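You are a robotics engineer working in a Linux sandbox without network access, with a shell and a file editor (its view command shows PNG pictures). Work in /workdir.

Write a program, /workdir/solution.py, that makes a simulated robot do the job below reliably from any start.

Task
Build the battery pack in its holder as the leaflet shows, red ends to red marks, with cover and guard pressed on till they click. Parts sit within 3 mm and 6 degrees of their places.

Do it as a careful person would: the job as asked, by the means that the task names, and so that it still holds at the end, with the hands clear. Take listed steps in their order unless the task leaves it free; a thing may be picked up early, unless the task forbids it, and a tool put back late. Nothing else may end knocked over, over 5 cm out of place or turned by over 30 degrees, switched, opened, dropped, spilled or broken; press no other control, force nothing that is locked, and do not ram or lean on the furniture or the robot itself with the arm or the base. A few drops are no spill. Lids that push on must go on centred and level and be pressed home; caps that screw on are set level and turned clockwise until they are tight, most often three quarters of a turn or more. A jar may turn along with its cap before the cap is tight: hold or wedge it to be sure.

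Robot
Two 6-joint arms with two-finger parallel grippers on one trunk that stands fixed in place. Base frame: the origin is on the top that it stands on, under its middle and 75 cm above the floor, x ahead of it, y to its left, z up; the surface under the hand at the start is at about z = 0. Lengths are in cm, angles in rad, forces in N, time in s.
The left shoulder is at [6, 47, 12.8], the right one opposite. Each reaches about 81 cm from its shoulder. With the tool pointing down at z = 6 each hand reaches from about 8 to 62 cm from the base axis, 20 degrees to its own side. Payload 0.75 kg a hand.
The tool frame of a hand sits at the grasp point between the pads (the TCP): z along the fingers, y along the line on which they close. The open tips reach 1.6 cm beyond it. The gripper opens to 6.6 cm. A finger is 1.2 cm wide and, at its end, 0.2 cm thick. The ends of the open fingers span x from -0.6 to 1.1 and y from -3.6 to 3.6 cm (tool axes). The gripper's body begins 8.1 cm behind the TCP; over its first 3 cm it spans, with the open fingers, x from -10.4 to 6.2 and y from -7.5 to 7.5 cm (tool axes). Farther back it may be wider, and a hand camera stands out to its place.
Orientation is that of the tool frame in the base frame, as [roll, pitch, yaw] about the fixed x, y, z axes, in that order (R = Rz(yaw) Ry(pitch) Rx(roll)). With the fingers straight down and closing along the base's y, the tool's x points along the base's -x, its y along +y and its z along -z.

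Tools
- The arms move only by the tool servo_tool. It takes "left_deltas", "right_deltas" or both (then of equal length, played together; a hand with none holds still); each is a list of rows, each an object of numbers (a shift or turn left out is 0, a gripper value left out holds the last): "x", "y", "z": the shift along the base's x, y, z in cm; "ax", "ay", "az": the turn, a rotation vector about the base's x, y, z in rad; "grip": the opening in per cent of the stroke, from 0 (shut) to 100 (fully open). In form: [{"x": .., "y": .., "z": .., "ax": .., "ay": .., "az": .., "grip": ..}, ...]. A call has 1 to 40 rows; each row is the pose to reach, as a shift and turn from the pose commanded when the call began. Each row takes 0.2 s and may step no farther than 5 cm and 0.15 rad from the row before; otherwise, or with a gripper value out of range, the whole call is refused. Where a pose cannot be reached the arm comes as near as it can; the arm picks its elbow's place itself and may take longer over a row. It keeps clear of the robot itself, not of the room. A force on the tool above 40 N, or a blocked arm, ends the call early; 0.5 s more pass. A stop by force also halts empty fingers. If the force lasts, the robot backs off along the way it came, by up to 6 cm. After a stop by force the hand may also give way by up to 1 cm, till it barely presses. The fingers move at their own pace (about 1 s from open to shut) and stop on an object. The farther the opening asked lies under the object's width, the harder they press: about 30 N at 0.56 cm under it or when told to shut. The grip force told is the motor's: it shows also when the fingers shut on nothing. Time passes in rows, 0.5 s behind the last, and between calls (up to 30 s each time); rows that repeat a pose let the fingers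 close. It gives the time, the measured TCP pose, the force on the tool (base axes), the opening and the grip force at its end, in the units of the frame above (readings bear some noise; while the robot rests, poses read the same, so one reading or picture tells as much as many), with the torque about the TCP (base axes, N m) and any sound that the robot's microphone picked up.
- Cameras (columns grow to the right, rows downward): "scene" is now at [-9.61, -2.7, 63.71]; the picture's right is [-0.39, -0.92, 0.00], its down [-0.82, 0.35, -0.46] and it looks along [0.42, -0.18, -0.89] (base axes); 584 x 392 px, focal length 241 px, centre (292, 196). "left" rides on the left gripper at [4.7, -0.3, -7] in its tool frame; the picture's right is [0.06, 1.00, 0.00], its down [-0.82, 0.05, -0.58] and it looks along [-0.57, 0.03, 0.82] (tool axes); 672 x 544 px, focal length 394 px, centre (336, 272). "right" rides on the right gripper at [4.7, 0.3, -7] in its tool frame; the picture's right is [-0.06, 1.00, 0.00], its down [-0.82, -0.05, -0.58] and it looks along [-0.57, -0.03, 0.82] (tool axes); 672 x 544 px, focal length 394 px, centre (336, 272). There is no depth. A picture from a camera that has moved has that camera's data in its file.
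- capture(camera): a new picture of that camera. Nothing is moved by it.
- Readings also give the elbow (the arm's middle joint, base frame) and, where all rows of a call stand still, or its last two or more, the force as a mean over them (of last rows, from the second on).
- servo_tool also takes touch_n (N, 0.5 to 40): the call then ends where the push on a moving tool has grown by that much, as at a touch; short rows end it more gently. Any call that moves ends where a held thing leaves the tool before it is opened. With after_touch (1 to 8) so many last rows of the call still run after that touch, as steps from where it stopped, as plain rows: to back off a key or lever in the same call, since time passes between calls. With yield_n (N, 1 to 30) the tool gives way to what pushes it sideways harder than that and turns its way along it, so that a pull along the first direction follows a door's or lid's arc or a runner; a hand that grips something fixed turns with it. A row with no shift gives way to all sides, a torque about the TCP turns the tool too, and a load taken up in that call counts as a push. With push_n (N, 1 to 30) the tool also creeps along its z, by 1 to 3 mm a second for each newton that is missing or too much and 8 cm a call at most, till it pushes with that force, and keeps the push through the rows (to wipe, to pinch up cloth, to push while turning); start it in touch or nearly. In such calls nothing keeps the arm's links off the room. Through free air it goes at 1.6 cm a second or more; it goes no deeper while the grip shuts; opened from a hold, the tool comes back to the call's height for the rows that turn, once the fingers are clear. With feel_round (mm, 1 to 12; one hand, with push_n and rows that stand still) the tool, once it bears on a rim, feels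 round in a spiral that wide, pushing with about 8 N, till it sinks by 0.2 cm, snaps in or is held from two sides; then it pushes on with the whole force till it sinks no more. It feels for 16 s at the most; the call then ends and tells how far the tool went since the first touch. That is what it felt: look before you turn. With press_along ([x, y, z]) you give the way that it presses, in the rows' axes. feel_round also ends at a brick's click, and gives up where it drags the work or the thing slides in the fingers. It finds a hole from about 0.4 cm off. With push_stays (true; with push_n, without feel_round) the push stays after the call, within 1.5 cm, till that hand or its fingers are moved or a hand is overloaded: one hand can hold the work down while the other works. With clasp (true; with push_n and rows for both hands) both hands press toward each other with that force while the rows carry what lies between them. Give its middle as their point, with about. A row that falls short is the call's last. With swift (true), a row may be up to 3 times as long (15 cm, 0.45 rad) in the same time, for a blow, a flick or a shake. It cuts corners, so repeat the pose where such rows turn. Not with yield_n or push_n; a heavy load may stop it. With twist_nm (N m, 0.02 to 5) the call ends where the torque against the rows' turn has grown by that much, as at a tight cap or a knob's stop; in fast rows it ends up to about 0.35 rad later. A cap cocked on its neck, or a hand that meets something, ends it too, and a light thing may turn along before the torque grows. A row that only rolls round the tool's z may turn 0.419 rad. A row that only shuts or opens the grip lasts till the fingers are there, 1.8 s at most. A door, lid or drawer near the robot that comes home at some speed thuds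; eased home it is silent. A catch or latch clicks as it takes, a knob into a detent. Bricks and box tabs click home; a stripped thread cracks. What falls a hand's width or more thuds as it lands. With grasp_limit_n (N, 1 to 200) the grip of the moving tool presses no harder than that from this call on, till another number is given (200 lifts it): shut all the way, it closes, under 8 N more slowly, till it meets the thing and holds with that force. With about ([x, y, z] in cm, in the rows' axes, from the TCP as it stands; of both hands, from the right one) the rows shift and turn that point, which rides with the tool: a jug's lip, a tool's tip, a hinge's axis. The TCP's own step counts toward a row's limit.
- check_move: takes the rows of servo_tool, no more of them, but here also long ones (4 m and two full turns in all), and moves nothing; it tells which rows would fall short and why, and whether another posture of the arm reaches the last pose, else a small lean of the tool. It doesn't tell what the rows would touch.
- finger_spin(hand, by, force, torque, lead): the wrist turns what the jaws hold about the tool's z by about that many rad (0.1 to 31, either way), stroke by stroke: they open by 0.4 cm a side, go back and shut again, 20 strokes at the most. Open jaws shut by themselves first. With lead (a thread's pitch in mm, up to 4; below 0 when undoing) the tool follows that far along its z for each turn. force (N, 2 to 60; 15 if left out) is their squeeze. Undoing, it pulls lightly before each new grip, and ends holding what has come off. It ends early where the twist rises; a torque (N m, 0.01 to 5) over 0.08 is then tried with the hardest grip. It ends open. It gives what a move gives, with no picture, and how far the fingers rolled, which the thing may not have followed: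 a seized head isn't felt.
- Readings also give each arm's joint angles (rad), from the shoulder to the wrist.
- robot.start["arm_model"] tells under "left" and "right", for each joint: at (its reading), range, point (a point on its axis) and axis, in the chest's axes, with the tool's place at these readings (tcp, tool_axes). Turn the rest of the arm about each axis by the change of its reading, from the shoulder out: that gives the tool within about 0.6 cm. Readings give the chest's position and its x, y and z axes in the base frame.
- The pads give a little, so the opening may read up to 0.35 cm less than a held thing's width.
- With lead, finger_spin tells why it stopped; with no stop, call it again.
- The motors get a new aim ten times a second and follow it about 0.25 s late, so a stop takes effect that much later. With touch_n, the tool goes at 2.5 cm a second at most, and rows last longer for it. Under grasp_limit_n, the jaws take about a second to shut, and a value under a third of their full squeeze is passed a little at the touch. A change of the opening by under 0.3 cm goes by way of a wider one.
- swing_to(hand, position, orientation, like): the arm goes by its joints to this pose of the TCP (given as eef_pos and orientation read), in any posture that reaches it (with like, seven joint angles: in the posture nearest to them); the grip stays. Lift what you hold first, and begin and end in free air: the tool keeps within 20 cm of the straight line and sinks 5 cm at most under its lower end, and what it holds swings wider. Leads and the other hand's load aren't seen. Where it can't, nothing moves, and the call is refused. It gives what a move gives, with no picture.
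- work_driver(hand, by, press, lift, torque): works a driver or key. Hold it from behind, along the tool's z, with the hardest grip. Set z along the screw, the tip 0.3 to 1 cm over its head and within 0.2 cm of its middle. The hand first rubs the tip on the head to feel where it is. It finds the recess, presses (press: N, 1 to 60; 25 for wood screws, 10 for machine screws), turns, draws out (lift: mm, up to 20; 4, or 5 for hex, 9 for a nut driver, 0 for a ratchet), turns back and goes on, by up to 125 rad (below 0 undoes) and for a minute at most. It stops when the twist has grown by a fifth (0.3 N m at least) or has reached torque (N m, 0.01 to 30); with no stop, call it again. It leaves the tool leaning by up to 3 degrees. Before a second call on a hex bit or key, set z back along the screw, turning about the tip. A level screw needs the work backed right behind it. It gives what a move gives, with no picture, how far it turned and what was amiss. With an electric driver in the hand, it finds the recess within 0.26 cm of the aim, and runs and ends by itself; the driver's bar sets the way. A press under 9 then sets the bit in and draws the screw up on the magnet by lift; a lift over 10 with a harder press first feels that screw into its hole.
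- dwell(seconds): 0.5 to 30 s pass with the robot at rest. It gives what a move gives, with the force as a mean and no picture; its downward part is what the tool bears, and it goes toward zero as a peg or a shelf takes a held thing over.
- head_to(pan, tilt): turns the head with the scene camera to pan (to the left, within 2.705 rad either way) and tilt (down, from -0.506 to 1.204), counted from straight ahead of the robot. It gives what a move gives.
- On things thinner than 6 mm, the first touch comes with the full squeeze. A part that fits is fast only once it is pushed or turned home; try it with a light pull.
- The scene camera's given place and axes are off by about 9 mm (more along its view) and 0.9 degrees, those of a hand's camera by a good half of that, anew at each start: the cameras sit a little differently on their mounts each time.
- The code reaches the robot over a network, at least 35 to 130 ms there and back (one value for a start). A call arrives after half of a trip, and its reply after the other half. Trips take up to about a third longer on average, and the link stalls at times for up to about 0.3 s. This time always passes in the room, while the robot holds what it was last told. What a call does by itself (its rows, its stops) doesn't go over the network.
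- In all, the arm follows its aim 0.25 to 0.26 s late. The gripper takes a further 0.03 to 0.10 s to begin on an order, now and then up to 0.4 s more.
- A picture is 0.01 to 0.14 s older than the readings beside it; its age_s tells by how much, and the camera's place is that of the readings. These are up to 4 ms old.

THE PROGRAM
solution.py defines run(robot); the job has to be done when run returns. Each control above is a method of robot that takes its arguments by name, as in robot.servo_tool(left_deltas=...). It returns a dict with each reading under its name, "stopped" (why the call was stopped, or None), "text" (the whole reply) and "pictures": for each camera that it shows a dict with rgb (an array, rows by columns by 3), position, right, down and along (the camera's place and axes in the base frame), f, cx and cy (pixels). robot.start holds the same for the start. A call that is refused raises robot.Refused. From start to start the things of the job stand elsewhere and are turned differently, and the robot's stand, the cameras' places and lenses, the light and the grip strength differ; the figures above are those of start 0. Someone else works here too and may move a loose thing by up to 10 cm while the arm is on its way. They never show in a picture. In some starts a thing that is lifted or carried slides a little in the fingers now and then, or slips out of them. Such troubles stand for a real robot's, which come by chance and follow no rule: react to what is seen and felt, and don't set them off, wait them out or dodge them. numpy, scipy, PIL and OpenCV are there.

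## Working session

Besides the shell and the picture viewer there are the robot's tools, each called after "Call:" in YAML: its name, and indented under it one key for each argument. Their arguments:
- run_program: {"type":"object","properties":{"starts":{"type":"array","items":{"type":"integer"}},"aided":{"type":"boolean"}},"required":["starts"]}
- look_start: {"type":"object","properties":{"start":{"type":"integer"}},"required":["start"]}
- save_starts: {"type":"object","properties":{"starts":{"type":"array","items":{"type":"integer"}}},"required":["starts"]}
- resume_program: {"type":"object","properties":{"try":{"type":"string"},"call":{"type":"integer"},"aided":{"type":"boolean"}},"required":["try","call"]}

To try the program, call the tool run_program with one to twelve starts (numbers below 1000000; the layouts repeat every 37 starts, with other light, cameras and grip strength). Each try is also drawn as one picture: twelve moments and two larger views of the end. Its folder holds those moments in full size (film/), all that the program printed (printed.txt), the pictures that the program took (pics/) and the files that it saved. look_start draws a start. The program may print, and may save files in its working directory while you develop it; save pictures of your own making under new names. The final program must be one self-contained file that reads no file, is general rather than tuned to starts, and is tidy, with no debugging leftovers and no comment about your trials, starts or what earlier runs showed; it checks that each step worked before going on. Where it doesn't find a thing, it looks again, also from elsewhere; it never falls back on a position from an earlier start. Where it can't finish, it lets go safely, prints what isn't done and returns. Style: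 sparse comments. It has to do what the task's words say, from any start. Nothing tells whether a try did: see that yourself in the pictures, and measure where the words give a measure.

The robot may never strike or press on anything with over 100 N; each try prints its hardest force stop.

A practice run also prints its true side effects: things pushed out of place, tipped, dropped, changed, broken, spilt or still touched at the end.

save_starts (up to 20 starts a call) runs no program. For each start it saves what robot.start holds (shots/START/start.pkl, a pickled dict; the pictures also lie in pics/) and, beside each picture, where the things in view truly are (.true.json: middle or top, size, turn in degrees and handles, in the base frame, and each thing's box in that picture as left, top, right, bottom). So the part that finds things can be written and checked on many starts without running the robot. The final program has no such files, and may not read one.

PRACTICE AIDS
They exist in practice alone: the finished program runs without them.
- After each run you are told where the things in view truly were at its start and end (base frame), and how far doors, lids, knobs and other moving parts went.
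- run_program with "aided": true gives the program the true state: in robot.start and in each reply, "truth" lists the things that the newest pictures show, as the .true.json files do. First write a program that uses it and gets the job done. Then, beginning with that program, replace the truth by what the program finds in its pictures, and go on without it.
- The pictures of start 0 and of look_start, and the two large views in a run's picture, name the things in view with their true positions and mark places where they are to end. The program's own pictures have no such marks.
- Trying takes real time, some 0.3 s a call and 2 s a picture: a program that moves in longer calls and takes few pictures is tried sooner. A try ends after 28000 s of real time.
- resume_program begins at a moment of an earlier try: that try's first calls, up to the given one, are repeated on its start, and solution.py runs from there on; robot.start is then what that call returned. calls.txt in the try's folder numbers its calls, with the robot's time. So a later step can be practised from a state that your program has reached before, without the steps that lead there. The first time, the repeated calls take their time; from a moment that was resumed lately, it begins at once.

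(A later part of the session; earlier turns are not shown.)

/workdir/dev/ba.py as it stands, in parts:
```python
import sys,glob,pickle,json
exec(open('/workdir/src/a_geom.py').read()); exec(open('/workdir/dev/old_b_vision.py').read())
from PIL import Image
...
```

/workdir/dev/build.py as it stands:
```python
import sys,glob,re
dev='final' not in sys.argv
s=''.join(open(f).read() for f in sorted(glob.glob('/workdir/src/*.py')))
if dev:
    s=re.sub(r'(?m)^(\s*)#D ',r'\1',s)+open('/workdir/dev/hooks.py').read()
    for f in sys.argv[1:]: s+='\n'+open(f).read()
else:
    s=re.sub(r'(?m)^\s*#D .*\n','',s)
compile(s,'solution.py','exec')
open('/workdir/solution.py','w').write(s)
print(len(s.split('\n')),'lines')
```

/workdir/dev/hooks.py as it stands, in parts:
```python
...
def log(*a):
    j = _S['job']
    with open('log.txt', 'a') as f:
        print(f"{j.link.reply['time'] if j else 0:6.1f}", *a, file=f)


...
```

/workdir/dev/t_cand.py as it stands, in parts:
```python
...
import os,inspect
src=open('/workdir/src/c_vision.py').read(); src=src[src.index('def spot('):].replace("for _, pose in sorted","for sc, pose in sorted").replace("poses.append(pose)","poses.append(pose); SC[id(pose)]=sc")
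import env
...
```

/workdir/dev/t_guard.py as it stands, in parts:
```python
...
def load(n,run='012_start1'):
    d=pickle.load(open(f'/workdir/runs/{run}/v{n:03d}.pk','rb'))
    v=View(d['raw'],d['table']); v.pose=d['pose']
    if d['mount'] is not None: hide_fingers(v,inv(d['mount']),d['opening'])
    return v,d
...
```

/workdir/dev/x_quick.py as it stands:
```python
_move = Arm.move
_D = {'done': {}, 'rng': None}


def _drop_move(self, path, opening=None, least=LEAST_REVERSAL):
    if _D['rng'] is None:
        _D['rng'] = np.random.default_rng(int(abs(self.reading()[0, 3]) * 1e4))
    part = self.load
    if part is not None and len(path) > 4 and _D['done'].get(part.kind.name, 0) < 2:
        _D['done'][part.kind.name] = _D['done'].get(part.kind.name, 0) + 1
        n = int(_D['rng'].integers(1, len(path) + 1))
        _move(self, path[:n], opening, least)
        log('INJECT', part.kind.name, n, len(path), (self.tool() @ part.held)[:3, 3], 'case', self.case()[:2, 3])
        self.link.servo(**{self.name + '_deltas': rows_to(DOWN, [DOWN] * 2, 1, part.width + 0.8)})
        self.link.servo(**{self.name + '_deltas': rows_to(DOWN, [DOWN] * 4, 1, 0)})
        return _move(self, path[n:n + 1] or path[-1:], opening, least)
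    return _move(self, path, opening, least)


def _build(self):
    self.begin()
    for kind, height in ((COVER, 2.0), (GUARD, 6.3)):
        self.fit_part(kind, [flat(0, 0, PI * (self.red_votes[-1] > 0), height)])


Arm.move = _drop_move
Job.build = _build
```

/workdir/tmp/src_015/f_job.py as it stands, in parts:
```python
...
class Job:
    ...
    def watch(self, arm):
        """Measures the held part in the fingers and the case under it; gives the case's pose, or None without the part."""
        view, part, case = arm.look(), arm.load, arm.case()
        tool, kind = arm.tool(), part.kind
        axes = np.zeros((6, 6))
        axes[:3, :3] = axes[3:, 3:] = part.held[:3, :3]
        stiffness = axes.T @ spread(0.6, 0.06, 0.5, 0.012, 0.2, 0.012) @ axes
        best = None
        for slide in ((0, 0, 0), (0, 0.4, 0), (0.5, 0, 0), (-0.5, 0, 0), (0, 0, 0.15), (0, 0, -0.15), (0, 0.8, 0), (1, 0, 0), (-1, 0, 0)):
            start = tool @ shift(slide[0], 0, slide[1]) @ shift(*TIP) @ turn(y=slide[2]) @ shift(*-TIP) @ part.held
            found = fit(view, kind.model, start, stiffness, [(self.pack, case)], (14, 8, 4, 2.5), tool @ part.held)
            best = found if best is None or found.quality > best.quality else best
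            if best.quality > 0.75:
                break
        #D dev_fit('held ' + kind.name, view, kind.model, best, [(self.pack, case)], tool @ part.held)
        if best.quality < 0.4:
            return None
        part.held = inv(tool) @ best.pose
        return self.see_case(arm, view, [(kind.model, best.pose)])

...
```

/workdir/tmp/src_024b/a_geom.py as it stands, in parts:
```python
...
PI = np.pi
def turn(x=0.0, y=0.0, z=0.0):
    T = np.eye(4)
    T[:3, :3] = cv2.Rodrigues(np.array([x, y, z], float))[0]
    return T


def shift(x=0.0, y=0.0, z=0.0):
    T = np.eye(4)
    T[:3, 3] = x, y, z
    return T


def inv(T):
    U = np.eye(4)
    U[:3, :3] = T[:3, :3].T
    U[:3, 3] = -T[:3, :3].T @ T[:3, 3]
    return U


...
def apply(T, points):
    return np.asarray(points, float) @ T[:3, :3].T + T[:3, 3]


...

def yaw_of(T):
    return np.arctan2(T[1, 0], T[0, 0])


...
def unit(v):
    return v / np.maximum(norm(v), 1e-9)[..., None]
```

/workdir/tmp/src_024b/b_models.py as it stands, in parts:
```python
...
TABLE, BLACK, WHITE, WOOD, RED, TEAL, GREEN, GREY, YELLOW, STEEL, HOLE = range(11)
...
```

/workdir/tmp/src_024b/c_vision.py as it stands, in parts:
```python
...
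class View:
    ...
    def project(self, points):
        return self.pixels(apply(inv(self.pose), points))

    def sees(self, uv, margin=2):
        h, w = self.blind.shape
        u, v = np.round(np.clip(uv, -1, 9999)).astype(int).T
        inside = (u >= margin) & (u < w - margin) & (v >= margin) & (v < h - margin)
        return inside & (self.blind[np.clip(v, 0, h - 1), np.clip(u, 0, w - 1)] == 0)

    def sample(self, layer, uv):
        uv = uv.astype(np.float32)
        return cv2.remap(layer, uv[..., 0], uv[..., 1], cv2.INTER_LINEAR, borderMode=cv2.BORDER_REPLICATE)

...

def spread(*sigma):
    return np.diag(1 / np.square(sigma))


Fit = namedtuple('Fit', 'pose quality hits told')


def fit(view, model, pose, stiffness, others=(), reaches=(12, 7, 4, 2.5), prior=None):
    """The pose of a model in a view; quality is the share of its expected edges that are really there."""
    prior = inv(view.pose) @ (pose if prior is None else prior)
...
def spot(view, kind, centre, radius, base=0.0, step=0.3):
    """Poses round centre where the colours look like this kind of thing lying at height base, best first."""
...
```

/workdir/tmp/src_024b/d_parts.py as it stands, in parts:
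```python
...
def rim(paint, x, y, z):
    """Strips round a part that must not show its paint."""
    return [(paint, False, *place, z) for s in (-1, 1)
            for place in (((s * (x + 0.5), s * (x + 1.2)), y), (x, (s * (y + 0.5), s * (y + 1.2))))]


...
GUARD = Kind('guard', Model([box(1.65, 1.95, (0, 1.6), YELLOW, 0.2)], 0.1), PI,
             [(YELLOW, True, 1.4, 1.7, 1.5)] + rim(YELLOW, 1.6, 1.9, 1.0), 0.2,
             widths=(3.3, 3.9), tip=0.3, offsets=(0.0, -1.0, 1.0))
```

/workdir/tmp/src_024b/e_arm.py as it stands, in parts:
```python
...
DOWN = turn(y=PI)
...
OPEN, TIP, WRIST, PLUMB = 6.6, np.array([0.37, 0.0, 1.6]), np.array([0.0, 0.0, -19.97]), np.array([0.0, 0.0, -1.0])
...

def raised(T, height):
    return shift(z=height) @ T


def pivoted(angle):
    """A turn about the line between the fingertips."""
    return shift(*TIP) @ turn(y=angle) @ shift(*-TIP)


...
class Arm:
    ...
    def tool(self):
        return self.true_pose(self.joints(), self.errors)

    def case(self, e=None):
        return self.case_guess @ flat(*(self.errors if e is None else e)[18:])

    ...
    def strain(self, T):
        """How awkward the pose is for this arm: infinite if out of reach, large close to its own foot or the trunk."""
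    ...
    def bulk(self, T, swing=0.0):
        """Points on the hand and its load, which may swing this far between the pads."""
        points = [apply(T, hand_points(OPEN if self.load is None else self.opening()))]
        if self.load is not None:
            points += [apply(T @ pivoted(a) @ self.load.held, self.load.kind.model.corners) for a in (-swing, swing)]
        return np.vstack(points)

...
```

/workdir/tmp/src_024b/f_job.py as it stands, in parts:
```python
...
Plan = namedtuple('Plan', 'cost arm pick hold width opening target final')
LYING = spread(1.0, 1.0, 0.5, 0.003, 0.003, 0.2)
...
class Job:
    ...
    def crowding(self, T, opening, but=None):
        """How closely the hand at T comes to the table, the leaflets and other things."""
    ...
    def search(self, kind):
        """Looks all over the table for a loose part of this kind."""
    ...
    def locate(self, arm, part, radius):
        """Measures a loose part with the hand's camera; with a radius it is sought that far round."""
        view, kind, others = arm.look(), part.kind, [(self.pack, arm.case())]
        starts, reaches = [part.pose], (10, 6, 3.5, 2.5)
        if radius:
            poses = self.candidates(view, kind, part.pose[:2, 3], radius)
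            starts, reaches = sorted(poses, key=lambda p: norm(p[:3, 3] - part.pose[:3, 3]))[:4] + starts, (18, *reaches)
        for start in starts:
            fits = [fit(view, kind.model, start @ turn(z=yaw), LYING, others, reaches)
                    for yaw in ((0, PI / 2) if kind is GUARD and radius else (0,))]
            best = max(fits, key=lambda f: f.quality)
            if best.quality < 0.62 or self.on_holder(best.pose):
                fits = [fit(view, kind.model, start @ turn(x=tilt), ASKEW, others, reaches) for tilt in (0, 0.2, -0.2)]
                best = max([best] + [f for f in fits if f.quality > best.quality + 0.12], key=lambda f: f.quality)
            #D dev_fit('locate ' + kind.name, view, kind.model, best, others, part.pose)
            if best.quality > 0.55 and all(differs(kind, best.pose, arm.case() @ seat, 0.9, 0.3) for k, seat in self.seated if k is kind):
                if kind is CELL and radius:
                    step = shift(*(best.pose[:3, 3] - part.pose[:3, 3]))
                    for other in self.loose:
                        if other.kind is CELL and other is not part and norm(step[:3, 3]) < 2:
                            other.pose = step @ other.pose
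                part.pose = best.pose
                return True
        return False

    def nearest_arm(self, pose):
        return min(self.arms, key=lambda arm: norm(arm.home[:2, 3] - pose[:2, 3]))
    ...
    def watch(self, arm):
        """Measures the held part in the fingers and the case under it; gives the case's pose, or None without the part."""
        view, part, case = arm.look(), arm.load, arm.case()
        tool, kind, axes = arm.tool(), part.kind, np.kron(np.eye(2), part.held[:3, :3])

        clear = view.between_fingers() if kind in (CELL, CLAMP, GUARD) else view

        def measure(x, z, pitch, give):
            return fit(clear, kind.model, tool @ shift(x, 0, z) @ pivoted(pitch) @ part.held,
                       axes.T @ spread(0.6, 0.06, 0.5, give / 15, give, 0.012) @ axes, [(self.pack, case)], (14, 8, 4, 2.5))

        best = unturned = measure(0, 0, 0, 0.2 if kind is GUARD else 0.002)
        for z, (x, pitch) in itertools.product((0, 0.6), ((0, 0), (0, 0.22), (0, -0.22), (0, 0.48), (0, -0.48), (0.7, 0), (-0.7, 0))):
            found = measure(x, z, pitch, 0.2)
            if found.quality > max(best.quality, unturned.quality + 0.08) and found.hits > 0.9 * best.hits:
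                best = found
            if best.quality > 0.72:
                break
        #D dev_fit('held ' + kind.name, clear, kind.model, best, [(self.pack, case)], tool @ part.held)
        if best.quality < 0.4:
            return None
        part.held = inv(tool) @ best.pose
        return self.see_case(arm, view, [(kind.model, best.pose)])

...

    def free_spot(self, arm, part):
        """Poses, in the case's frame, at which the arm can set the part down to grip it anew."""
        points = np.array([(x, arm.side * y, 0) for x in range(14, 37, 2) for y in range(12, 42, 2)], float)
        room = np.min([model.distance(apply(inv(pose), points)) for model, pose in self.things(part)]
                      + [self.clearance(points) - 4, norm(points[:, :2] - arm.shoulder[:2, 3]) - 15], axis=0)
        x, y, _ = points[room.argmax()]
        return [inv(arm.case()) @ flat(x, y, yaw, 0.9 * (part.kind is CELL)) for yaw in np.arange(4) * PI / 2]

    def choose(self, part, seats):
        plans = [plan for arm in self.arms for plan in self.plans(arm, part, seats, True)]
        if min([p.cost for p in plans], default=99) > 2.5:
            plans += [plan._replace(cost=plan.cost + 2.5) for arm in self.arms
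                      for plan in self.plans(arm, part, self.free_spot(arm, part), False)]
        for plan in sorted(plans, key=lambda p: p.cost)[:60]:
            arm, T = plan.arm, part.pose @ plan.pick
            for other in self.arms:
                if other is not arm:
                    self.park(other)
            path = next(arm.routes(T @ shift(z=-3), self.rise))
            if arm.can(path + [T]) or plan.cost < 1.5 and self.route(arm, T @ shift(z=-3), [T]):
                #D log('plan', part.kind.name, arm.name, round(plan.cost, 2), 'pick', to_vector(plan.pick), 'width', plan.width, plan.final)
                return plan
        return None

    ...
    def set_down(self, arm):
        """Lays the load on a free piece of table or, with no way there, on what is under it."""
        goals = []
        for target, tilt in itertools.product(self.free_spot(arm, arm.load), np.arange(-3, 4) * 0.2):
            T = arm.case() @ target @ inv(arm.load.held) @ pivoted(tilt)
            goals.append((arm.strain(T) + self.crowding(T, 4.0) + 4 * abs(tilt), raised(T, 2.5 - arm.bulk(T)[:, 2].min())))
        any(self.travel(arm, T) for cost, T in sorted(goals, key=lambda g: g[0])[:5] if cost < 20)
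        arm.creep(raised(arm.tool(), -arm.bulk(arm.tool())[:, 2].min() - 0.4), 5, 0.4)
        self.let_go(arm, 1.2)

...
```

```bash
cd /workdir; python3 - <<'E'
import re
def sub(f,a,b):
    s=open(f).read(); assert s.count(a)==1,(f,a,s.count(a)); open(f,'w').write(s.replace(a,b))
C,D,F='src/c_vision.py','src/d_parts.py','src/f_job.py'
sub(C,'''def spread(*sigma):
    return np.diag(1 / np.square(sigma))
''','''def spread(*sigma):
    return np.diag(1 / np.square(sigma))


def within(pose, stiffness):
    """A stiffness given in the axes that the pose refers to, in the pose's own."""
    axes = np.kron(np.eye(2), pose[:3, :3])
    return axes.T @ stiffness @ axes
''')
s=open(D).read()
s+='''

def lowest(kind, pose):
    return apply(pose, kind.model.corners)[:, 2].min()


def guard_on_edge(view, near):
    """Poses close to the given one in which the guard may stand on one of its narrow faces."""
    for rest in (turn(x=PI / 2), turn(y=PI / 2)):
        x, y, z = np.abs(rest[:3, :3]) @ GUARD.model.half
        shape = GUARD._replace(patches=[(YELLOW, True, x, y, height) for height in (0.1, 2 * z - 0.1)], least=0.4)
        for pose in spot(view, shape, near[:2, 3], 4.5, lowest(GUARD, near), 0.12)[:1]:
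            yield raised(pose, z) @ rest @ shift(*-GUARD.model.middle)


def guard_facing(view, pose):
    """The guard's pose, turned over if the broad face in view tells so: the hollow is darker than its rim."""
    model = GUARD.model
    eye = unit(apply(inv(pose), view.pose[:3, 3]) - model.middle)
    open_toward, open_away = (pose, pose @ shift(*2 * model.middle) @ turn(x=PI))[::1 if eye[2] < 0 else -1]
    ring = np.array([p for t in np.linspace(-0.8, 0.8, 9) for s in (-1, 1) for p in ((t, s, 0), (s, t, 0))])
    uv = np.array([view.project(apply(open_toward, ring * (model.half - inset))) for inset in (0.2, 0.45)])
    seen = view.sees(uv[0]) & view.sees(uv[1])
    if abs(eye[2]) < 0.2 or seen.sum() < 12:
        return pose
    outer, inner = view.sample(view.relative, uv)[:, seen, 0]
    return open_toward if np.median(inner / outer) < 0.82 else open_away
'''
open(D,'w').write(s)
# raised belongs with the geometry
E_='src/e_arm.py'
sub(E_,'''def raised(T, height):
    return shift(z=height) @ T


''','')
sub('src/a_geom.py','''def yaw_of(T):''','''def raised(T, height):
    return shift(z=height) @ T


def yaw_of(T):''')
sub(F,'''            fits = [fit(view, kind.model, start @ turn(z=yaw), LYING, others, reaches)
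                    for yaw in ((0, PI / 2) if kind is GUARD and radius else (0,))]
            best = max(fits, key=lambda f: f.quality)
''','''            poses = [start] + ([start @ turn(z=PI / 2), *guard_on_edge(view, start)] if kind is GUARD and radius else [])
            best = max((fit(view, kind.model, p, within(p, LYING), others, reaches) for p in poses), key=lambda f: f.quality)
''')
sub(F,'''                part.pose = best.pose
                return True
        return False

    def nearest_arm''','''                part.pose = guard_facing(view, best.pose) if kind is GUARD else best.pose
                #D if kind is GUARD and part.pose[2, 2] < 0.9: log('TOPPLED', part.pose[:3, 2], part.pose[:3, 3])
                return True
        return False

    def nearest_arm''')
sub(F,'''        tool, kind, axes = arm.tool(), part.kind, np.kron(np.eye(2), part.held[:3, :3])

        clear''','''        tool, kind = arm.tool(), part.kind
        clear''')
sub(F,'''axes.T @ spread(0.6, 0.06, 0.5, give / 15, give, 0.012) @ axes,''','''within(part.held, spread(0.6, 0.06, 0.5, give / 15, give, 0.012)),''')
sub(F,'''    def free_spot(self, arm, part):''','''    def righting_plans(self, arm, part):
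        """Ways to grip a toppled part from as near its top as the table allows, so as to set it down more upright."""
        kind = part.kind
        for (side, width), flip, lean in itertools.product(enumerate(kind.widths), (0, PI), np.arange(-26, 27) * 0.1):
            hold = shift(*kind.model.middle) @ turn(z=flip + (1 - side) * PI / 2) @ turn(y=lean) @ DOWN @ shift(*-TIP) @ shift(z=0.3)
            T = part.pose @ hold
            if abs(T[2, 1]) < 0.3 and T[:3, 2] @ PLUMB > 0.65:
                cost = 4 * abs(lean) + arm.strain(T) + self.crowding(T, width + 1.6, part)
                if cost < 25:
                    yield Plan(cost, arm, hold, hold, width, width + 1.6, None, False)

    def free_spot(self, arm, part):''')
sub(F,'''        plans = [plan for arm in self.arms for plan in self.plans(arm, part, seats, True)]
        if min([p.cost for p in plans], default=99) > 2.5:
            plans += [plan._replace(cost=plan.cost + 2.5) for arm in self.arms
                      for plan in self.plans(arm, part, self.free_spot(arm, part), False)]
''','''        if part.kind is GUARD and part.pose[2, 2] < 0.5:
            plans = [plan for arm in self.arms for plan in self.righting_plans(arm, part)]
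        else:
            plans = [plan for arm in self.arms for plan in self.plans(arm, part, seats, True)]
            if min([p.cost for p in plans], default=99) > 2.5:
                plans += [plan._replace(cost=plan.cost + 2.5) for arm in self.arms
                          for plan in self.plans(arm, part, self.free_spot(arm, part), False)]
''')
sub(F,'''        """Lays the load on a free piece of table or, with no way there, on what is under it."""
        goals = []
        for target, tilt in itertools.product(self.free_spot(arm, arm.load), np.arange(-3, 4) * 0.2):
            T = arm.case() @ target @ inv(arm.load.held) @ pivoted(tilt)
            goals.append((arm.strain(T) + self.crowding(T, 4.0) + 4 * abs(tilt), raised(T, 2.5 - arm.bulk(T)[:, 2].min())))
        any(''','''        """Lays the load, as upright as it can, on a free piece of table or, with no way there, on what is under it."""
        part, goals = arm.load, []
        for target, tilt in itertools.product(self.free_spot(arm, part), np.arange(-20, 21) * 0.1):
            T = arm.case() @ target @ inv(part.held) @ pivoted(tilt)
            T = raised(T, -lowest(part.kind, T @ part.held))
            if T[:3, 2] @ PLUMB > 0.65:
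                goals.append((arm.strain(T) + self.crowding(T, 4.0) + 4 * abs(tilt), raised(T, 2.5 - arm.bulk(T)[:, 2].min())))
        #D log('set_down', part.kind.name, [(round(c, 2), round(np.arccos((T @ part.held)[2, 2]), 2)) for c, T in sorted(goals, key=lambda g: g[0])[:3]])
        any(''')
E
cat > dev/t_topple.py <<'E'
import sys; sys.path.insert(0,'/workdir/dev')
from t_guard import *
import re,os
from multiprocessing import Pool
def one(a):
    run,n,x,y,z=a
    v,d=load(n,run)
    ps=spot(v,GUARD,(x,y),13 if z is None else 3,z or 0,0.2)[:4]
    out=[]
    for s in ps:
        poses=[s,s@turn(z=PI/2),*guard_on_edge(v,s)]
        fs=[fit(v,GUARD.model,p,within(p,LYING),[],(18,10,6,3.5,2.5)) for p in poses]
        b=max(fs,key=lambda f:f.quality)
        if b.quality>0.55:
            P=guard_facing(v,b.pose)
            return run,n,[round(f.quality,2) for f in fs],P[:3,2].round(2),apply(P,GUARD.model.middle).round(2)
    return run,n,None
if __name__=='__main__':
    for a in [('023_start78',n,27,-20,None) for n in (71,72,73,74)]+[('023_start82',76,18,-35,None)]: print(*one(a))
    jobs=[]
    for dd in sorted(glob.glob('/workdir/runs/02[0-6]_*')):
        run=os.path.basename(dd); inj=k=0
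        if not os.path.exists(dd+'/log.txt'): continue
        for l in open(dd+'/log.txt'):
            inj+='INJECT guard' in l
            m=re.search(r'locate guard q=([\d.]+) n=\d+ f(\d+)_\d+ at \[\s*([-\d.]+)\s+([-\d.]+)\s+([-\d.]+)',l)
            if m and float(m[1])>0.55 and k<8: k+=1; jobs.append((inj,(run,int(m[2]),float(m[3]),float(m[4]),float(m[5]))))
    with Pool(2) as p: R=p.map(one,[j[1] for j in jobs])
    marg=[]
    for (inj,_),r in zip(jobs,R):
        if r[2] is None or (not inj and r[3][2]<0.9): print(inj,*r)
        elif not inj and len(r[2])>2: marg.append(max(r[2][:2])-max(r[2][2:]))
    print(len(R),np.percentile(marg,[0,5,50]))
    print([ (r[0][-2:],r[1],float(r[3][2])) for (inj,_),r in zip(jobs,R) if inj and r[2] and r[3][2]<0.9])
E
time python3 dev/t_topple.py
```

```text
023_start78 71 [np.float64(0.16), np.float64(0.12), np.float64(0.83), np.float64(0.61)] [-0.95 -0.3   0.  ] [ 28.98 -23.33   1.76]
023_start78 72 [np.float64(0.24), np.float64(0.29), np.float64(0.92), np.float64(0.53)] [-0.96 -0.29  0.  ] [ 28.86 -23.37   1.7 ]
023_start78 73 [np.float64(0.58), np.float64(0.34), np.float64(0.97), np.float64(0.62)] [-0.95 -0.3   0.  ] [ 29.02 -23.21   1.75]
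023_start78 74 [np.float64(0.44), np.float64(0.26), np.float64(0.81), np.float64(0.7)] [-0.95 -0.3   0.  ] [ 29.   -23.27   1.74]
023_start82 76 [np.float64(0.18), np.float64(0.09), np.float64(0.58), np.float64(0.91)] [-0.78  0.63 -0.  ] [ 17.6  -37.49   1.41]
0 020_start42 59 [np.float64(0.38), np.float64(0.59), np.float64(0.62), np.float64(0.51)] [ 0.96 -0.27 -0.  ] [56.83 22.42  1.36]
0 020_start55 60 None
0 021_start45 67 None
2 026_start92 26 None
2 026_start92 29 None
1 026_start99 26 None
1 026_start99 28 None
2 026_start99 33 None
209 [0.05  0.329 0.555]
[('78', 72, 0.0), ('78', 73, 0.0), ('82', 79, -0.0), ('82', 81, -0.0), ('86', 76, -0.0), ('86', 83, -0.0), ('86', 85, -0.0), ('86', 89, -0.0), ('86', 93, 0.0), ('86', 105, -0.0), ('93', 26, -1.0), ('93', 27, -1.0), ('93', 28, -1.0), ('95', 26, -1.0), ('95', 27, -1.0), ('95', 28, -1.0), ('96', 31, -1.0), ('96', 32, -1.0), ('96', 33, -1.0), ('97', 23, -1.0), ('97', 24, -1.0), ('97', 25, -1.0), ('97', 26, -1.0), ('97', 27, -1.0), ('97', 28, -1.0), ('98', 23, -1.0), ('99', 30, -1.0), ('99', 31, -1.0)]
real	0m25.382s
user	0m42.056s
sys	0m6.157s
```

```bash
cd /workdir; sed -i "s/if part is not None and len(path) > 4 and _D\['done'\].get(part.kind.name, 0) < 2:/if part is not None and part.kind is GUARD and part.held[2, 2] < -0.85 and len(path) > 8 and _D['done'].get(part.kind.name, 0) < 2:/; s/integers(1, len(path) + 1)/integers(len(path) \/\/ 2, len(path) + 1)/" dev/x_quick.py; python3 dev/build.py dev/x_quick.py
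```

```text
1593 lines
```

Call:
run_program:
  starts: [93,95,96,97,100,101]
  aided: true

```text
start 93: the program ran to its end; ended at 363 s after 237 calls; force stops 0; side effects: none; picture: runs/027_start93/film.png
truly, at the start (base frame, cm): battery cell middle [14.8, 34.4, 1.7], turned -120.0 degrees; battery cell middle [12.6, 30.4, 1.7], turned -120.0 degrees; battery cell middle [10.3, 26.4, 1.7], turned -120.0 degrees; battery cell middle [8.0, 22.4, 1.7], turned -120.0 degrees; battery cell middle [5.8, 18.4, 1.7], turned -120.0 degrees; cell clamp middle [24.3, 25.4, 0.5], turned -67.0 degrees; circuit board middle [12.1, -18.3, 1.0], turned -4.0 degrees; pack cover middle [30.3, -18.2, 2.8], turned -168.0 degrees; terminal guard middle [17.3, -32.3, 0.8], turned 98.0 degrees; lower pack case middle [22.0, 1.0, 3.3], turned -90.0 degrees; battery pack leaflet middle [46.3, 22.3, 13.3], turned -89.0 degrees; stereo camera leaflet middle [54.1, -23.0, 13.3], turned 90.0 degrees; cell cradle middle [10.3, 26.5, 0.6], turned -120.0 degrees
truly, at the end (base frame, cm): battery cell middle [14.8, 34.4, 1.7], turned -120.0 degrees; battery cell middle [12.6, 30.4, 1.7], turned -120.0 degrees; battery cell middle [10.3, 26.4, 1.7], turned -120.0 degrees; battery cell middle [8.0, 22.4, 1.7], turned -120.0 degrees; battery cell middle [5.8, 18.4, 1.7], turned -120.0 degrees; cell clamp middle [24.3, 25.4, 0.5], turned -67.0 degrees; circuit board middle [12.1, -18.3, 1.0], turned -4.0 degrees; pack cover middle [30.3, -18.2, 2.8], turned -168.0 degrees; terminal guard middle [17.3, -32.3, 0.8], turned 98.0 degrees; cell cradle middle [10.3, 26.5, 0.6], turned -120.0 degrees; battery pack leaflet middle [46.3, 22.3, 13.3], turned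 -89.0 degrees; desktop computer plug middle [3.8, -76.0, 7.5], turned 90.0 degrees; stereo camera leaflet middle [54.1, -23.0, 13.3], turned 90.0 degrees
Not finished: no loose cover is to be seen. In place: nothing.

start 95: the program ran to its end; ended at 357 s after 269 calls; force stops 0; side effects: none; picture: runs/027_start95/film.png
truly, at the start (base frame, cm): battery cell middle [25.6, 32.6, 1.7], turned -57.0 degrees; battery cell middle [28.1, 28.7, 1.7], turned -57.0 degrees; battery cell middle [30.6, 24.9, 1.7], turned -57.0 degrees; battery cell middle [33.1, 21.0, 1.7], turned -57.0 degrees; battery cell middle [35.6, 17.2, 1.7], turned -57.0 degrees; cell clamp middle [38.0, -6.5, 0.5], turned -101.0 degrees; circuit board middle [21.2, -18.9, 1.0], turned 180.0 degrees; pack cover middle [34.0, -34.5, 2.8], turned -62.0 degrees; terminal guard middle [18.4, -35.1, 0.8], turned 136.0 degrees; lower pack case middle [27.0, -4.0, 3.3], turned -90.0 degrees; cell cradle middle [30.6, 24.9, 0.6], turned -57.0 degrees; battery pack leaflet middle [58.3, 22.6, 13.3], turned -103.0 degrees; stereo camera leaflet middle [59.1, -28.0, 13.3], turned 90.0 degrees
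truly, at the end (base frame, cm): battery cell middle [25.6, 32.6, 1.7], turned -57.0 degrees; battery cell middle [28.1, 28.7, 1.7], turned -57.0 degrees; battery cell middle [30.6, 24.9, 1.7], turned -57.0 degrees; battery cell middle [33.1, 21.0, 1.7], turned -57.0 degrees; battery cell middle [35.6, 17.2, 1.7], turned -57.0 degrees; cell clamp middle [38.0, -6.5, 0.5], turned -101.0 degrees; circuit board middle [21.2, -19.0, 1.0], turned 179.0 degrees; pack cover middle [27.0, -4.0, 4.8], turned -90.0 degrees; terminal guard middle [27.0, -4.0, 7.1], turned 90.0 degrees; cell cradle middle [30.6, 24.9, 0.6], turned -57.0 degrees; stereo camera leaflet middle [59.1, -28.0, 13.3], turned 90.0 degrees; battery pack leaflet middle [58.3, 22.6, 13.3], turned -103.0 degrees

start 96: the program ran to its end; ended at 469 s after 350 calls; force stops 0; side effects: none; picture: runs/027_start96/film.png
truly, at the start (base frame, cm): battery cell middle [11.8, 27.6, 1.7], turned -72.0 degrees; battery cell middle [13.2, 23.2, 1.7], turned -72.0 degrees; battery cell middle [14.6, 18.8, 1.7], turned -72.0 degrees; battery cell middle [16.0, 14.5, 1.7], turned -72.0 degrees; battery cell middle [17.4, 10.1, 1.7], turned -72.0 degrees; cell clamp middle [37.8, 30.3, 0.5], turned 133.0 degrees; circuit board middle [10.3, -8.0, 1.0], turned -104.0 degrees; pack cover middle [27.2, -34.1, 2.8], turned 31.0 degrees; terminal guard middle [5.5, -24.1, 0.8], turned 14.0 degrees; lower pack case middle [27.0, -4.0, 3.3], turned -90.0 degrees; cell cradle middle [14.6, 18.9, 0.6], turned -72.0 degrees; battery pack leaflet middle [58.6, 21.7, 13.3], turned -91.0 degrees; stereo camera leaflet middle [59.1, -28.0, 13.3], turned 90.0 degrees
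truly, at the end (base frame, cm): battery cell middle [11.8, 27.6, 1.7], turned -72.0 degrees; battery cell middle [13.2, 23.2, 1.7], turned -72.0 degrees; battery cell middle [14.6, 18.8, 1.7], turned -72.0 degrees; battery cell middle [16.0, 14.5, 1.7], turned -72.0 degrees; battery cell middle [17.4, 10.1, 1.7], turned -72.0 degrees; cell clamp middle [37.8, 30.3, 0.5], turned 133.0 degrees; circuit board middle [10.3, -8.0, 1.0], turned -104.0 degrees; pack cover middle [27.0, -4.1, 4.8], turned -90.0 degrees; terminal guard middle [27.0, -4.1, 7.1], turned -90.0 degrees; cell cradle middle [14.6, 18.9, 0.6], turned -72.0 degrees; stereo camera leaflet middle [59.1, -28.0, 13.3], turned 90.0 degrees; battery pack leaflet middle [58.6, 21.7, 13.3], turned -91.0 degrees

start 97: the program ran to its end; ended at 395 s after 329 calls; force stops 0; side effects: none; picture: runs/027_start97/film.png
truly, at the start (base frame, cm): battery cell middle [9.2, 31.4, 1.7], turned -75.0 degrees; battery cell middle [10.4, 26.9, 1.7], turned -75.0 degrees; battery cell middle [11.6, 22.5, 1.7], turned -75.0 degrees; battery cell middle [12.7, 18.0, 1.7], turned -75.0 degrees; battery cell middle [13.9, 13.6, 1.7], turned -75.0 degrees; cell clamp middle [31.3, 27.1, 0.5], turned -144.0 degrees; circuit board middle [8.6, -31.9, 1.0], turned 110.0 degrees; pack cover middle [34.9, -48.1, 2.8], turned -23.0 degrees; terminal guard middle [39.7, -19.0, 0.8], turned -101.0 degrees; battery pack leaflet middle [55.2, 19.6, 13.3], turned -87.0 degrees; lower pack case middle [27.0, -4.0, 3.3], turned -90.0 degrees; cell cradle middle [11.6, 22.6, 0.6], turned -75.0 degrees; stereo camera leaflet middle [59.1, -28.0, 13.3], turned 90.0 degrees
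truly, at the end (base frame, cm): battery cell middle [9.2, 31.4, 1.7], turned -75.0 degrees; battery cell middle [10.4, 26.9, 1.7], turned -75.0 degrees; battery cell middle [11.6, 22.5, 1.7], turned -75.0 degrees; battery cell middle [12.7, 18.0, 1.7], turned -75.0 degrees; battery cell middle [13.9, 13.6, 1.7], turned -75.0 degrees; cell clamp middle [31.3, 27.1, 0.5], turned -144.0 degrees; circuit board middle [8.6, -31.9, 1.0], turned 110.0 degrees; pack cover middle [27.0, -4.0, 4.8], turned -90.0 degrees; terminal guard middle [27.0, -4.0, 7.1], turned -90.0 degrees; cell cradle middle [11.6, 22.6, 0.6], turned -75.0 degrees; stereo camera leaflet middle [59.1, -28.0, 13.3], turned 90.0 degrees; battery pack leaflet middle [55.2, 19.6, 13.3], turned -87.0 degrees; lower pack case middle [27.0, -4.0, 3.3], turned -90.0 degrees

start 100: the program ran to its end; ended at 415 s after 326 calls; force stops 0; side effects: none; picture: runs/027_start100/film.png
truly, at the start (base frame, cm): battery cell middle [24.2, 39.4, 1.7], turned -67.0 degrees; battery cell middle [25.9, 35.1, 1.7], turned -67.0 degrees; battery cell middle [27.7, 30.9, 1.7], turned -67.0 degrees; battery cell middle [29.5, 26.6, 1.7], turned -67.0 degrees; battery cell middle [31.2, 22.4, 1.7], turned -67.0 degrees; cell clamp middle [9.2, 31.0, 0.5], turned 143.0 degrees; circuit board middle [5.8, -20.3, 1.0], turned -130.0 degrees; pack cover middle [32.7, -18.4, 2.8], turned 154.0 degrees; terminal guard middle [26.7, -28.9, 0.8], turned -171.0 degrees; cell cradle middle [27.7, 30.9, 0.6], turned -67.0 degrees; battery pack leaflet middle [52.1, 34.1, 13.3], turned -81.0 degrees; stereo camera leaflet middle [54.1, -18.0, 13.3], turned 90.0 degrees; lower pack case middle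 [22.0, 6.0, 3.3], turned -90.0 degrees
truly, at the end (base frame, cm): battery cell middle [24.2, 39.4, 1.7], turned -67.0 degrees; battery cell middle [25.9, 35.1, 1.7], turned -67.0 degrees; battery cell middle [27.7, 30.9, 1.7], turned -67.0 degrees; battery cell middle [29.5, 26.6, 1.7], turned -67.0 degrees; battery cell middle [31.2, 22.4, 1.7], turned -67.0 degrees; cell clamp middle [9.2, 31.0, 0.5], turned 143.0 degrees; circuit board middle [5.8, -20.3, 1.0], turned -130.0 degrees; pack cover middle [22.0, 6.0, 4.8], turned -90.0 degrees; terminal guard middle [22.0, 6.0, 7.1], turned 90.0 degrees; cell cradle middle [27.7, 30.9, 0.6], turned -67.0 degrees; battery pack leaflet middle [52.1, 34.1, 13.3], turned -81.0 degrees; stereo camera leaflet middle [54.1, -18.0, 13.3], turned 90.0 degrees; lower pack case middle [22.0, 6.0, 3.3], turned -90.0 degrees

start 101: the program ran to its end; ended at 693 s after 470 calls; force stops 3, the hardest at 54 N; side effects: none; picture: runs/027_start101/film.png
truly, at the start (base frame, cm): battery cell middle [13.7, 36.2, 1.7], turned -86.0 degrees; battery cell middle [14.0, 31.6, 1.7], turned -86.0 degrees; battery cell middle [14.3, 27.0, 1.7], turned -86.0 degrees; battery cell middle [14.6, 22.4, 1.7], turned -86.0 degrees; battery cell middle [14.8, 17.8, 1.7], turned -86.0 degrees; cell clamp middle [27.1, 26.6, 0.5], turned 76.0 degrees; circuit board middle [14.0, -33.7, 1.0], turned -157.0 degrees; pack cover middle [32.8, -26.2, 2.8], turned -16.0 degrees; terminal guard middle [33.3, -37.1, 0.8], turned 98.0 degrees; lower pack case middle [27.0, 1.0, 3.3], turned -90.0 degrees; cell cradle middle [14.3, 27.1, 0.6], turned -86.0 degrees; battery pack leaflet middle [58.5, 28.3, 13.3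], turned -94.0 degrees; stereo camera leaflet middle [59.1, -23.0, 13.3], turned 90.0 degrees
truly, at the end (base frame, cm): battery cell middle [13.7, 36.2, 1.7], turned -86.0 degrees; battery cell middle [14.0, 31.6, 1.7], turned -86.0 degrees; battery cell middle [14.3, 27.0, 1.7], turned -86.0 degrees; battery cell middle [14.6, 22.4, 1.7], turned -86.0 degrees; battery cell middle [14.8, 17.8, 1.7], turned -86.0 degrees; cell clamp middle [27.1, 26.6, 0.5], turned 76.0 degrees; circuit board middle [14.0, -33.7, 1.0], turned -157.0 degrees; pack cover middle [27.0, 1.0, 4.8], turned 90.0 degrees; terminal guard middle [27.0, 1.0, 7.1], turned 90.0 degrees; cell cradle middle [14.3, 27.1, 0.6], turned -86.0 degrees; battery pack leaflet middle [58.5, 28.3, 13.3], turned -94.0 degrees; stereo camera leaflet middle [59.1, -23.0, 13.3], turned 90.0 degrees
```

```bash
cd /workdir; grep -vE "creep|settle|thread" runs/027_start93/log.txt | cut -c1-175 | head -42
```

```text
   0.0 left fingers [88, 87, 86] of 140 [ 0.03  0.58  0.08 -0.01  0.16 -0.28]
   0.0 right fingers [82, 37, 82] of 140 [-0.18 -0.34 -0.49  0.14  0.12  0.22]
  19.9 right fingers [214, 214, 214] of 280 [-0.09 -0.31 -0.53  0.17 -0.32  0.58]
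  19.9 survey q=0.77 n=421 f002_001 at [22.13 -0.19  0.24] d None
  19.9 survey q=0.77 n=422 f002_002 at [22.13 -0.19  0.24] d None
  19.9 survey q=0.77 n=421 f002_003 at [22.13 -0.19  0.24] d None
  19.9   calib right chi 1.9 local [-0.   -0.    0.01 -0.06  0.06 -0.  ] dq [ 0.05  0.27 -0.01 -0.45 -2.59  0.09] case [22.75  1.09]
  27.3 right fingers [324, 324, 324] of 420 [-0.09 -0.31 -0.54  0.16 -0.35  0.59]
  27.3 survey q=0.77 n=333 f003_004 at [22.75  1.12 -0.03] d None
  27.3   calib right chi 2.1 local [ 0.    0.01 -0.01 -0.05 -0.14 -0.01] dq [ 0.06  0.33  0.03 -0.35 -2.8   0.83] case [22.73  1.16]
  37.9 right fingers [433, 435, 435] of 560 [-0.08 -0.3  -0.54  0.17 -0.4   0.6 ]
  37.9 survey q=0.88 n=499 f004_005 at [22.88  1.16 -0.07] d None
  37.9   calib right chi 2.9 local [ 0.02 -0.01 -0.02  0.09 -0.01  0.08] dq [ 0.09  0.2   0.32 -0.43 -2.66  1.78] case [22.73  0.97]
  44.6 right fingers [559, 559, 558] of 700 [-0.07 -0.31 -0.54  0.17 -0.41  0.6 ]
  44.6 survey q=0.81 n=574 f005_006 at [22.73  1.03  0.04] d None
  44.6   calib right chi 3.0 local [ 0.    0.02  0.01 -0.01 -0.03 -0.03] dq [ 0.09  0.16  0.4  -0.32 -2.73  1.83] case [22.7   0.98]
  60.4 left fingers [212, 212, 212] of 280 [ 0.01  0.57  0.08 -0.11  0.24 -0.32]
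  60.4 survey q=0.79 n=483 f006_007 at [22.21  1.11 -0.17] d None
  60.4 survey q=0.79 n=483 f006_008 at [22.21  1.11 -0.17] d None
  60.4 survey q=0.79 n=483 f006_009 at [22.21  1.11 -0.17] d None
  60.4   calib left chi 0.7 local [-0.    0.   -0.   -0.01 -0.02 -0.  ] dq [ 0.1  -0.1  -0.05 -1.05  0.36 -0.24] case [21.73  1.08]
  67.4 left fingers [316, 316, 314] of 420 [ 0.01  0.57  0.07 -0.11  0.26 -0.33]
  67.4 survey q=0.80 n=412 f007_010 at [21.93  1.13 -0.06] d None
  67.4   calib left chi 1.4 local [ 0.01  0.   -0.01 -0.07 -0.07  0.04] dq [ 0.07 -0.02 -0.03 -0.57  0.23 -1.35] case [21.93  1.06]
  76.9 left fingers [411, 408, 408] of 560 [ 0.01  0.58  0.06 -0.13  0.26 -0.34]
  76.9 survey q=0.84 n=419 f008_011 at [21.83  1.1  -0.05] d None
  76.9   calib left chi 2.0 local [-0.01 -0.01 -0.    0.1  -0.06 -0.04] dq [ 0.05 -0.14 -0.12 -0.36  0.4  -1.92] case [21.95  1.06]
  83.3 left fingers [543, 544, 543] of 700 [ 0.01  0.57  0.07 -0.13  0.28 -0.33]
  83.3 survey q=0.74 n=393 f009_012 at [21.93  1.07  0.01] d None
  83.3   calib left chi 2.3 local [-0.    0.01  0.01  0.14  0.16  0.09] dq [ 0.06 -0.18 -0.31 -0.34  0.5  -1.56] case [21.98  1.  ]
  83.3 votes [ 16. -14.  16. -15.  14. -12.] parts [('cell', array([10.6, 26.3])), ('cell', array([12.8, 30.1])), ('cell', array([ 6.1, 18.2])), ('cell', array([ 8.4, 22.1])),
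 100.8 locate cover q=0.12 n=7 f012_013 at [32.23  1.89 -0.02] d [ 9.2  -9.33 -3.52  0.   -0.   39.13]
 100.8 locate cover q=0.08 n=20 f012_014 at [19.47 -1.16  2.87] d [ 0.18  0.2  -0.63  0.   -0.01  4.78]
 107.3 locate cover q=0.03 n=6 f013_015 at [19.68 -1.17  3.42] d [ 0.27  0.01 -0.08  0.    0.   -4.01]
 118.3 locate cover q=0.09 n=25 f014_016 at [ 27.81 -10.33   0.24] d [ -3.59 -11.62  -3.26  -0.    -0.01 -11.53]
 118.3 locate cover q=0.08 n=8 f014_017 at [32.08  3.06  0.02] d [10.14 -8.61 -3.48  0.   -0.   30.85]
 118.3 locate cover q=0.06 n=16 f014_018 at [19.44 -1.44  2.82] d [-0.08  0.08 -0.68 -0.   -0.   -1.82]
 144.9 locate cover q=0.20 n=56 f017_019 at [21.41 -3.24  3.85] d [  1.56  -6.08   0.35   0.01   0.01 -82.28]
 144.9 locate cover q=0.05 n=10 f017_020 at [38.24 -3.79  0.03] d [-15.2   -7.73  -3.47  -0.    -0.    -9.86]
 144.9 locate cover q=0.31 n=60 f017_021 at [22.43 -8.24  2.34] d [-0.1  -1.25 -1.16  0.02 -0.03  8.32]
 152.9 locate cover q=0.15 n=18 f018_022 at [10.81  3.28 -0.15] d [ 12.93 -11.15  -3.65  -0.     0.   -77.72]
 152.9 locate cover q=0.13 n=35 f018_023 at [22.67 -9.63  3.65] d [-0.52  0.09  0.15 -0.01 -0.01  8.13]
```

```bash
cd /workdir; for s in 95 96 97 100 101; do echo == $s; grep -E "INJECT|TOPPLED|set_down|plan guard|REPLY st|DONE|grasp guard" runs/027_start$s/log.txt | sed 's/np.float64//g' | cut -c1-125 | awk '{k=$2; if (k!=p || k!="TOPPLED") print; p=k}' | tail -n +2 | grep -v "plan guard"; done
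```

```text
== 95
 162.2 grasp guard left -0.07 width 3.8 [ 0.06 -0.01  0.12  0.25  0.09 -0.13]
 168.2 INJECT guard 18 26 [ 23.9  -12.43   9.48] case [25.96 -3.19]
 188.2 TOPPLED [ 0.  0. -1.] [ 25.85 -21.4    1.52]
 192.9 TOPPLED [ 0.  0. -1.] [ 25.92 -21.4    1.63]
 200.8 grasp guard left 0.03 width 3.83 [-0.08 -0.07 -0.02  0.11  0.25  0.19]
 202.2 set_down guard [((6.8), (1.7)), ((6.8), (1.7)), ((6.8), (1.7))]
 230.4 TOPPLED [ 1.    0.02 -0.  ] [ 30.93 -33.95   1.55]
 232.7 TOPPLED [ 1.    0.02 -0.  ] [ 30.91 -33.96   1.41]
 239.9 grasp guard left 0.04 width 3.83 [-0.02 -0.07  0.04  0.12 -0.34 -0.16]
 241.3 set_down guard [((0.4), (0.1)), ((0.4), (0.1)), ((0.4), (0.1))]
 272.4 grasp guard left -0.08 width 3.8 [-0.01  0.03  0.11 -0.28 -0.04 -0.01]
 277.9 INJECT guard 16 16 [26.48 -3.26  9.37] case [25.96 -3.19]
 290.9 TOPPLED [ 0.36 -0.43  0.83] [26.2  -4.37  6.93]
 296.5 TOPPLED [ 0.25 -0.39  0.89] [25.63 -2.92  4.96]
 306.7 TOPPLED [ 0.38 -0.42  0.82] [26.1  -4.41  7.08]
 311.5 TOPPLED [ 0.38 -0.42  0.82] [26.09 -4.37  7.16]
 318.6 grasp guard left -0.01 width 3.2 [-0.04 -0.06  0.13 -0.06 -0.03  0.19]
 350.9 DONE guard
== 96
 159.2 grasp guard left 0.03 width 3.19 [ 0.01  0.03  0.04 -0.11  0.4   0.1 ]
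 165.1 INJECT guard 18 21 [23.49 -5.31  9.3 ] case [25.71 -3.33]
 175.5 TOPPLED [-0. -0. -1.] [12.28 -4.77  1.26]
 189.6 TOPPLED [-0.  0. -1.] [12.86 -5.83  1.51]
 191.8 TOPPLED [-0. -0. -1.] [12.81 -5.8   1.6 ]
 199.6 grasp guard left -0.09 width 3.22 [ 0.08  0.15  0.02  0.09 -0.49 -0.3 ]
 200.9 set_down guard [((7.2), (1.8)), ((7.2), (1.8)), ((7.2), (1.8))]
 240.6 TOPPLED [ 0.01 -1.   -0.  ] [30.12 21.07  1.74]
 247.2 TOPPLED [ 0.03 -1.   -0.  ] [30.06 21.11  1.87]
 255.0 grasp guard left 0.02 width 3.22 [-0.11 -0.1  -0.04  0.52  0.55  0.11]
 256.4 set_down guard [((0.8), (0.2)), ((0.8), (0.2)), ((0.8), (0.2))]
 289.4 grasp guard left -0.17 width 3.19 [ 0.13 -0.05  0.23 -0.87  0.62 -0.3 ]
 295.9 INJECT guard 21 34 [27.45  4.6  10.1 ] case [26.15 -4.3 ]
 314.8 TOPPLED [-0.  0. -1.] [28.44 19.93  1.49]
 322.0 TOPPLED [ 0. -0. -1.] [28.49 19.78  1.34]
 325.1 TOPPLED [-0.  0. -1.] [28.45 19.84  1.46]
 331.9 grasp guard left -0.02 width 3.22 [-0.12 -0.07  0.03  0.23  0.08 -0.41]
 333.3 set_down guard [((6.8), (1.7)), ((6.8), (1.7)), ((6.8), (1.7))]
 367.3 TOPPLED [ 0.02 -1.    0.  ] [29.94 20.87  1.79]
 373.7 TOPPLED [-0.01  1.    0.  ] [29.9  19.32  1.85]
 383.8 TOPPLED [-0.01  1.    0.  ] [29.93 19.18  1.81]
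 387.2 TOPPLED [-0.02  1.   -0.  ] [29.91 19.14  1.82]
 394.1 grasp guard left -0.01 width 3.22 [-0.04  0.08 -0.02 -0.19  0.49  0.14]
 395.4 set_down guard [((0.8), (0.1)), ((0.8), (0.1)), ((0.8), (0.2))]
 425.9 grasp guard left 0.04 width 3.22 [0.08 0.01 0.   0.26 0.31 0.08]
 462.5 DONE guard
== 97
 147.2 grasp guard left -0.04 width 3.17 [-0.    0.08  0.17 -0.51 -0.23  0.12]
 154.8 INJECT guard 27 38 [30.05 -8.78 10.2 ] case [26.68 -4.43]
 178.7 grasp guard left 0.01 width 3.17 [ 0.05 -0.07  0.06  0.07  0.36  0.37]
 183.7 INJECT guard 14 23 [27.94 -6.4  10.34] case [26.68 -4.43]
 206.4 TOPPLED [ 0. -0. -1.] [37.07 -4.16  1.64]
 217.6 TOPPLED [-0.  0. -1.] [36.84 -4.04  1.57]
 225.2 grasp guard left -0.04 width 3.82 [ 0.22  0.12  0.08 -0.02 -0.15  0.16]
 226.6 set_down guard [((7.2), (1.8)), ((7.2), (1.8)), ((7.2), (1.8))]
 248.6 TOPPLED [ 1.   -0.01 -0.  ] [ 28.8  -29.92   1.56]
 250.6 TOPPLED [ 1.   -0.01 -0.  ] [ 28.82 -29.92   1.56]
 257.2 grasp guard left -0.05 width 3.82 [ 0.06 -0.01  0.1   0.23 -0.46  0.02]
 258.5 set_down guard [((0.4), (0.1)), ((0.4), (0.1)), ((0.4), (0.1))]
 287.6 grasp guard left -0.13 width 3.78 [-0.02  0.09  0.19 -0.28 -0.37  0.29]
 386.0 DONE guard
== 100
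 152.2 grasp guard left -0.03 width 3.2 [ 0.07  0.05  0.09 -0.36 -0.5   0.46]
 156.4 INJECT guard 10 17 [22.87 -7.74  9.74] case [20.76  6.23]
 166.5 TOPPLED [ 0.  0. -1.] [25.36 -7.85  1.12]
 170.7 TOPPLED [-0.  0. -1.] [25.2  -7.83  1.4 ]
 172.8 TOPPLED [-0. -0. -1.] [25.23 -7.83  1.49]
 179.7 grasp guard left 0.04 width 3.2 [-0.04 -0.07  0.02 -0.53  0.41  0.23]
 181.1 set_down guard [((6.8), (1.7)), ((6.8), (1.7)), ((6.8), (1.7))]
 204.3 TOPPLED [ 0. -1. -0.] [ 24.05 -20.78   1.83]
 206.6 TOPPLED [ 0. -1. -0.] [ 24.08 -20.79   1.85]
 215.3 grasp guard left 0.04 width 3.2 [ 0.05 -0.05  0.02 -0.33  0.07  0.1 ]
 216.7 set_down guard [((0.4), (0.1)), ((0.4), (0.1)), ((0.4), (0.1))]
 247.3 grasp guard left 0.04 width 3.2 [-0.07  0.01  0.   -0.22  0.34  0.48]
 251.3 INJECT guard 9 15 [22.48 -5.54  9.66] case [20.76  6.23]
 268.4 TOPPLED [-0.  0. -1.] [ 17.32 -11.35   1.  ]
 286.3 TOPPLED [ 0. -0. -1.] [ 17.53 -11.83   1.39]
 289.4 TOPPLED [-0.  0. -1.] [ 17.52 -11.79   1.48]
 297.2 grasp guard left -0.03 width 3.2 [ 0.06  0.23  0.02 -0.11 -0.1   0.28]
 298.5 set_down guard [((7.01), (1.7)), ((7.02), (1.7)), ((7.2), (1.8))]
 323.0 TOPPLED [0. 1. 0.] [34.   10.73  1.76]
 332.9 TOPPLED [0. 1. 0.] [33.97 10.87  1.69]
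 339.7 grasp guard left -0.06 width 3.2 [-0.08  0.15  0.    0.55  0.43 -0.27]
 341.1 set_down guard [((0.84), (0.1)), ((0.87), (0.2)), ((1.2), (0.3))]
 374.8 grasp guard left -0.02 width 3.2 [ 0.07 -0.02  0.03  0.14 -0.7  -0.44]
 409.4 DONE guard
== 101
 151.3 grasp guard left 0.03 width 3.19 [-0.02  0.07  0.06  0.86  0.11  0.03]
 157.1 INJECT guard 18 18 [27.24  0.69  8.99] case [26.61  0.75]
 176.7 TOPPLED [-0.91  0.42  0.  ] [32.2  -1.75  2.01]
 191.4 TOPPLED [ 0.91 -0.41 -0.  ] [27.7   0.52  8.49]
 232.5 TOPPLED [ 0.44 -0.12  0.89] [28.57  0.77  6.38]
 246.1 TOPPLED [ 0.91 -0.41 -0.  ] [28.1   0.29  8.26]
 274.3 TOPPLED [ 0.46 -0.1   0.88] [28.48  0.69  6.54]
 467.6 TOPPLED [ 0.55 -0.24  0.8 ] [28.55  0.79  6.56]
 545.5 TOPPLED [0.42 0.91 0.  ] [30.04 -0.84  1.66]
 551.7 REPLY stopped in row 19 (left hand): the force on the tool passed its limit at 54 N (the readings are from after the s
 553.9 REPLY stopped in row 7 (left hand): the force on the tool passed its limit at 46 N (the readings are from after the st
 555.8 REPLY stopped in row 6 (left hand): the force on the tool passed its limit at 46 N (the readings are from after the st
 570.3 TOPPLED [ 0.54 -0.24  0.81] [28.62  0.04  6.61]
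 607.2 grasp guard left 0.04 width 3.81 [-0.23  0.05 -0.08  0.63  0.49  0.04]
 614.7 INJECT guard 23 42 [26.28  7.01 12.13] case [26.87  1.23]
 645.0 grasp guard left -0.0 width 3.78 [-0.03 -0.06  0.1   0.06 -0.6   0.13]
 686.6 DONE guard
```

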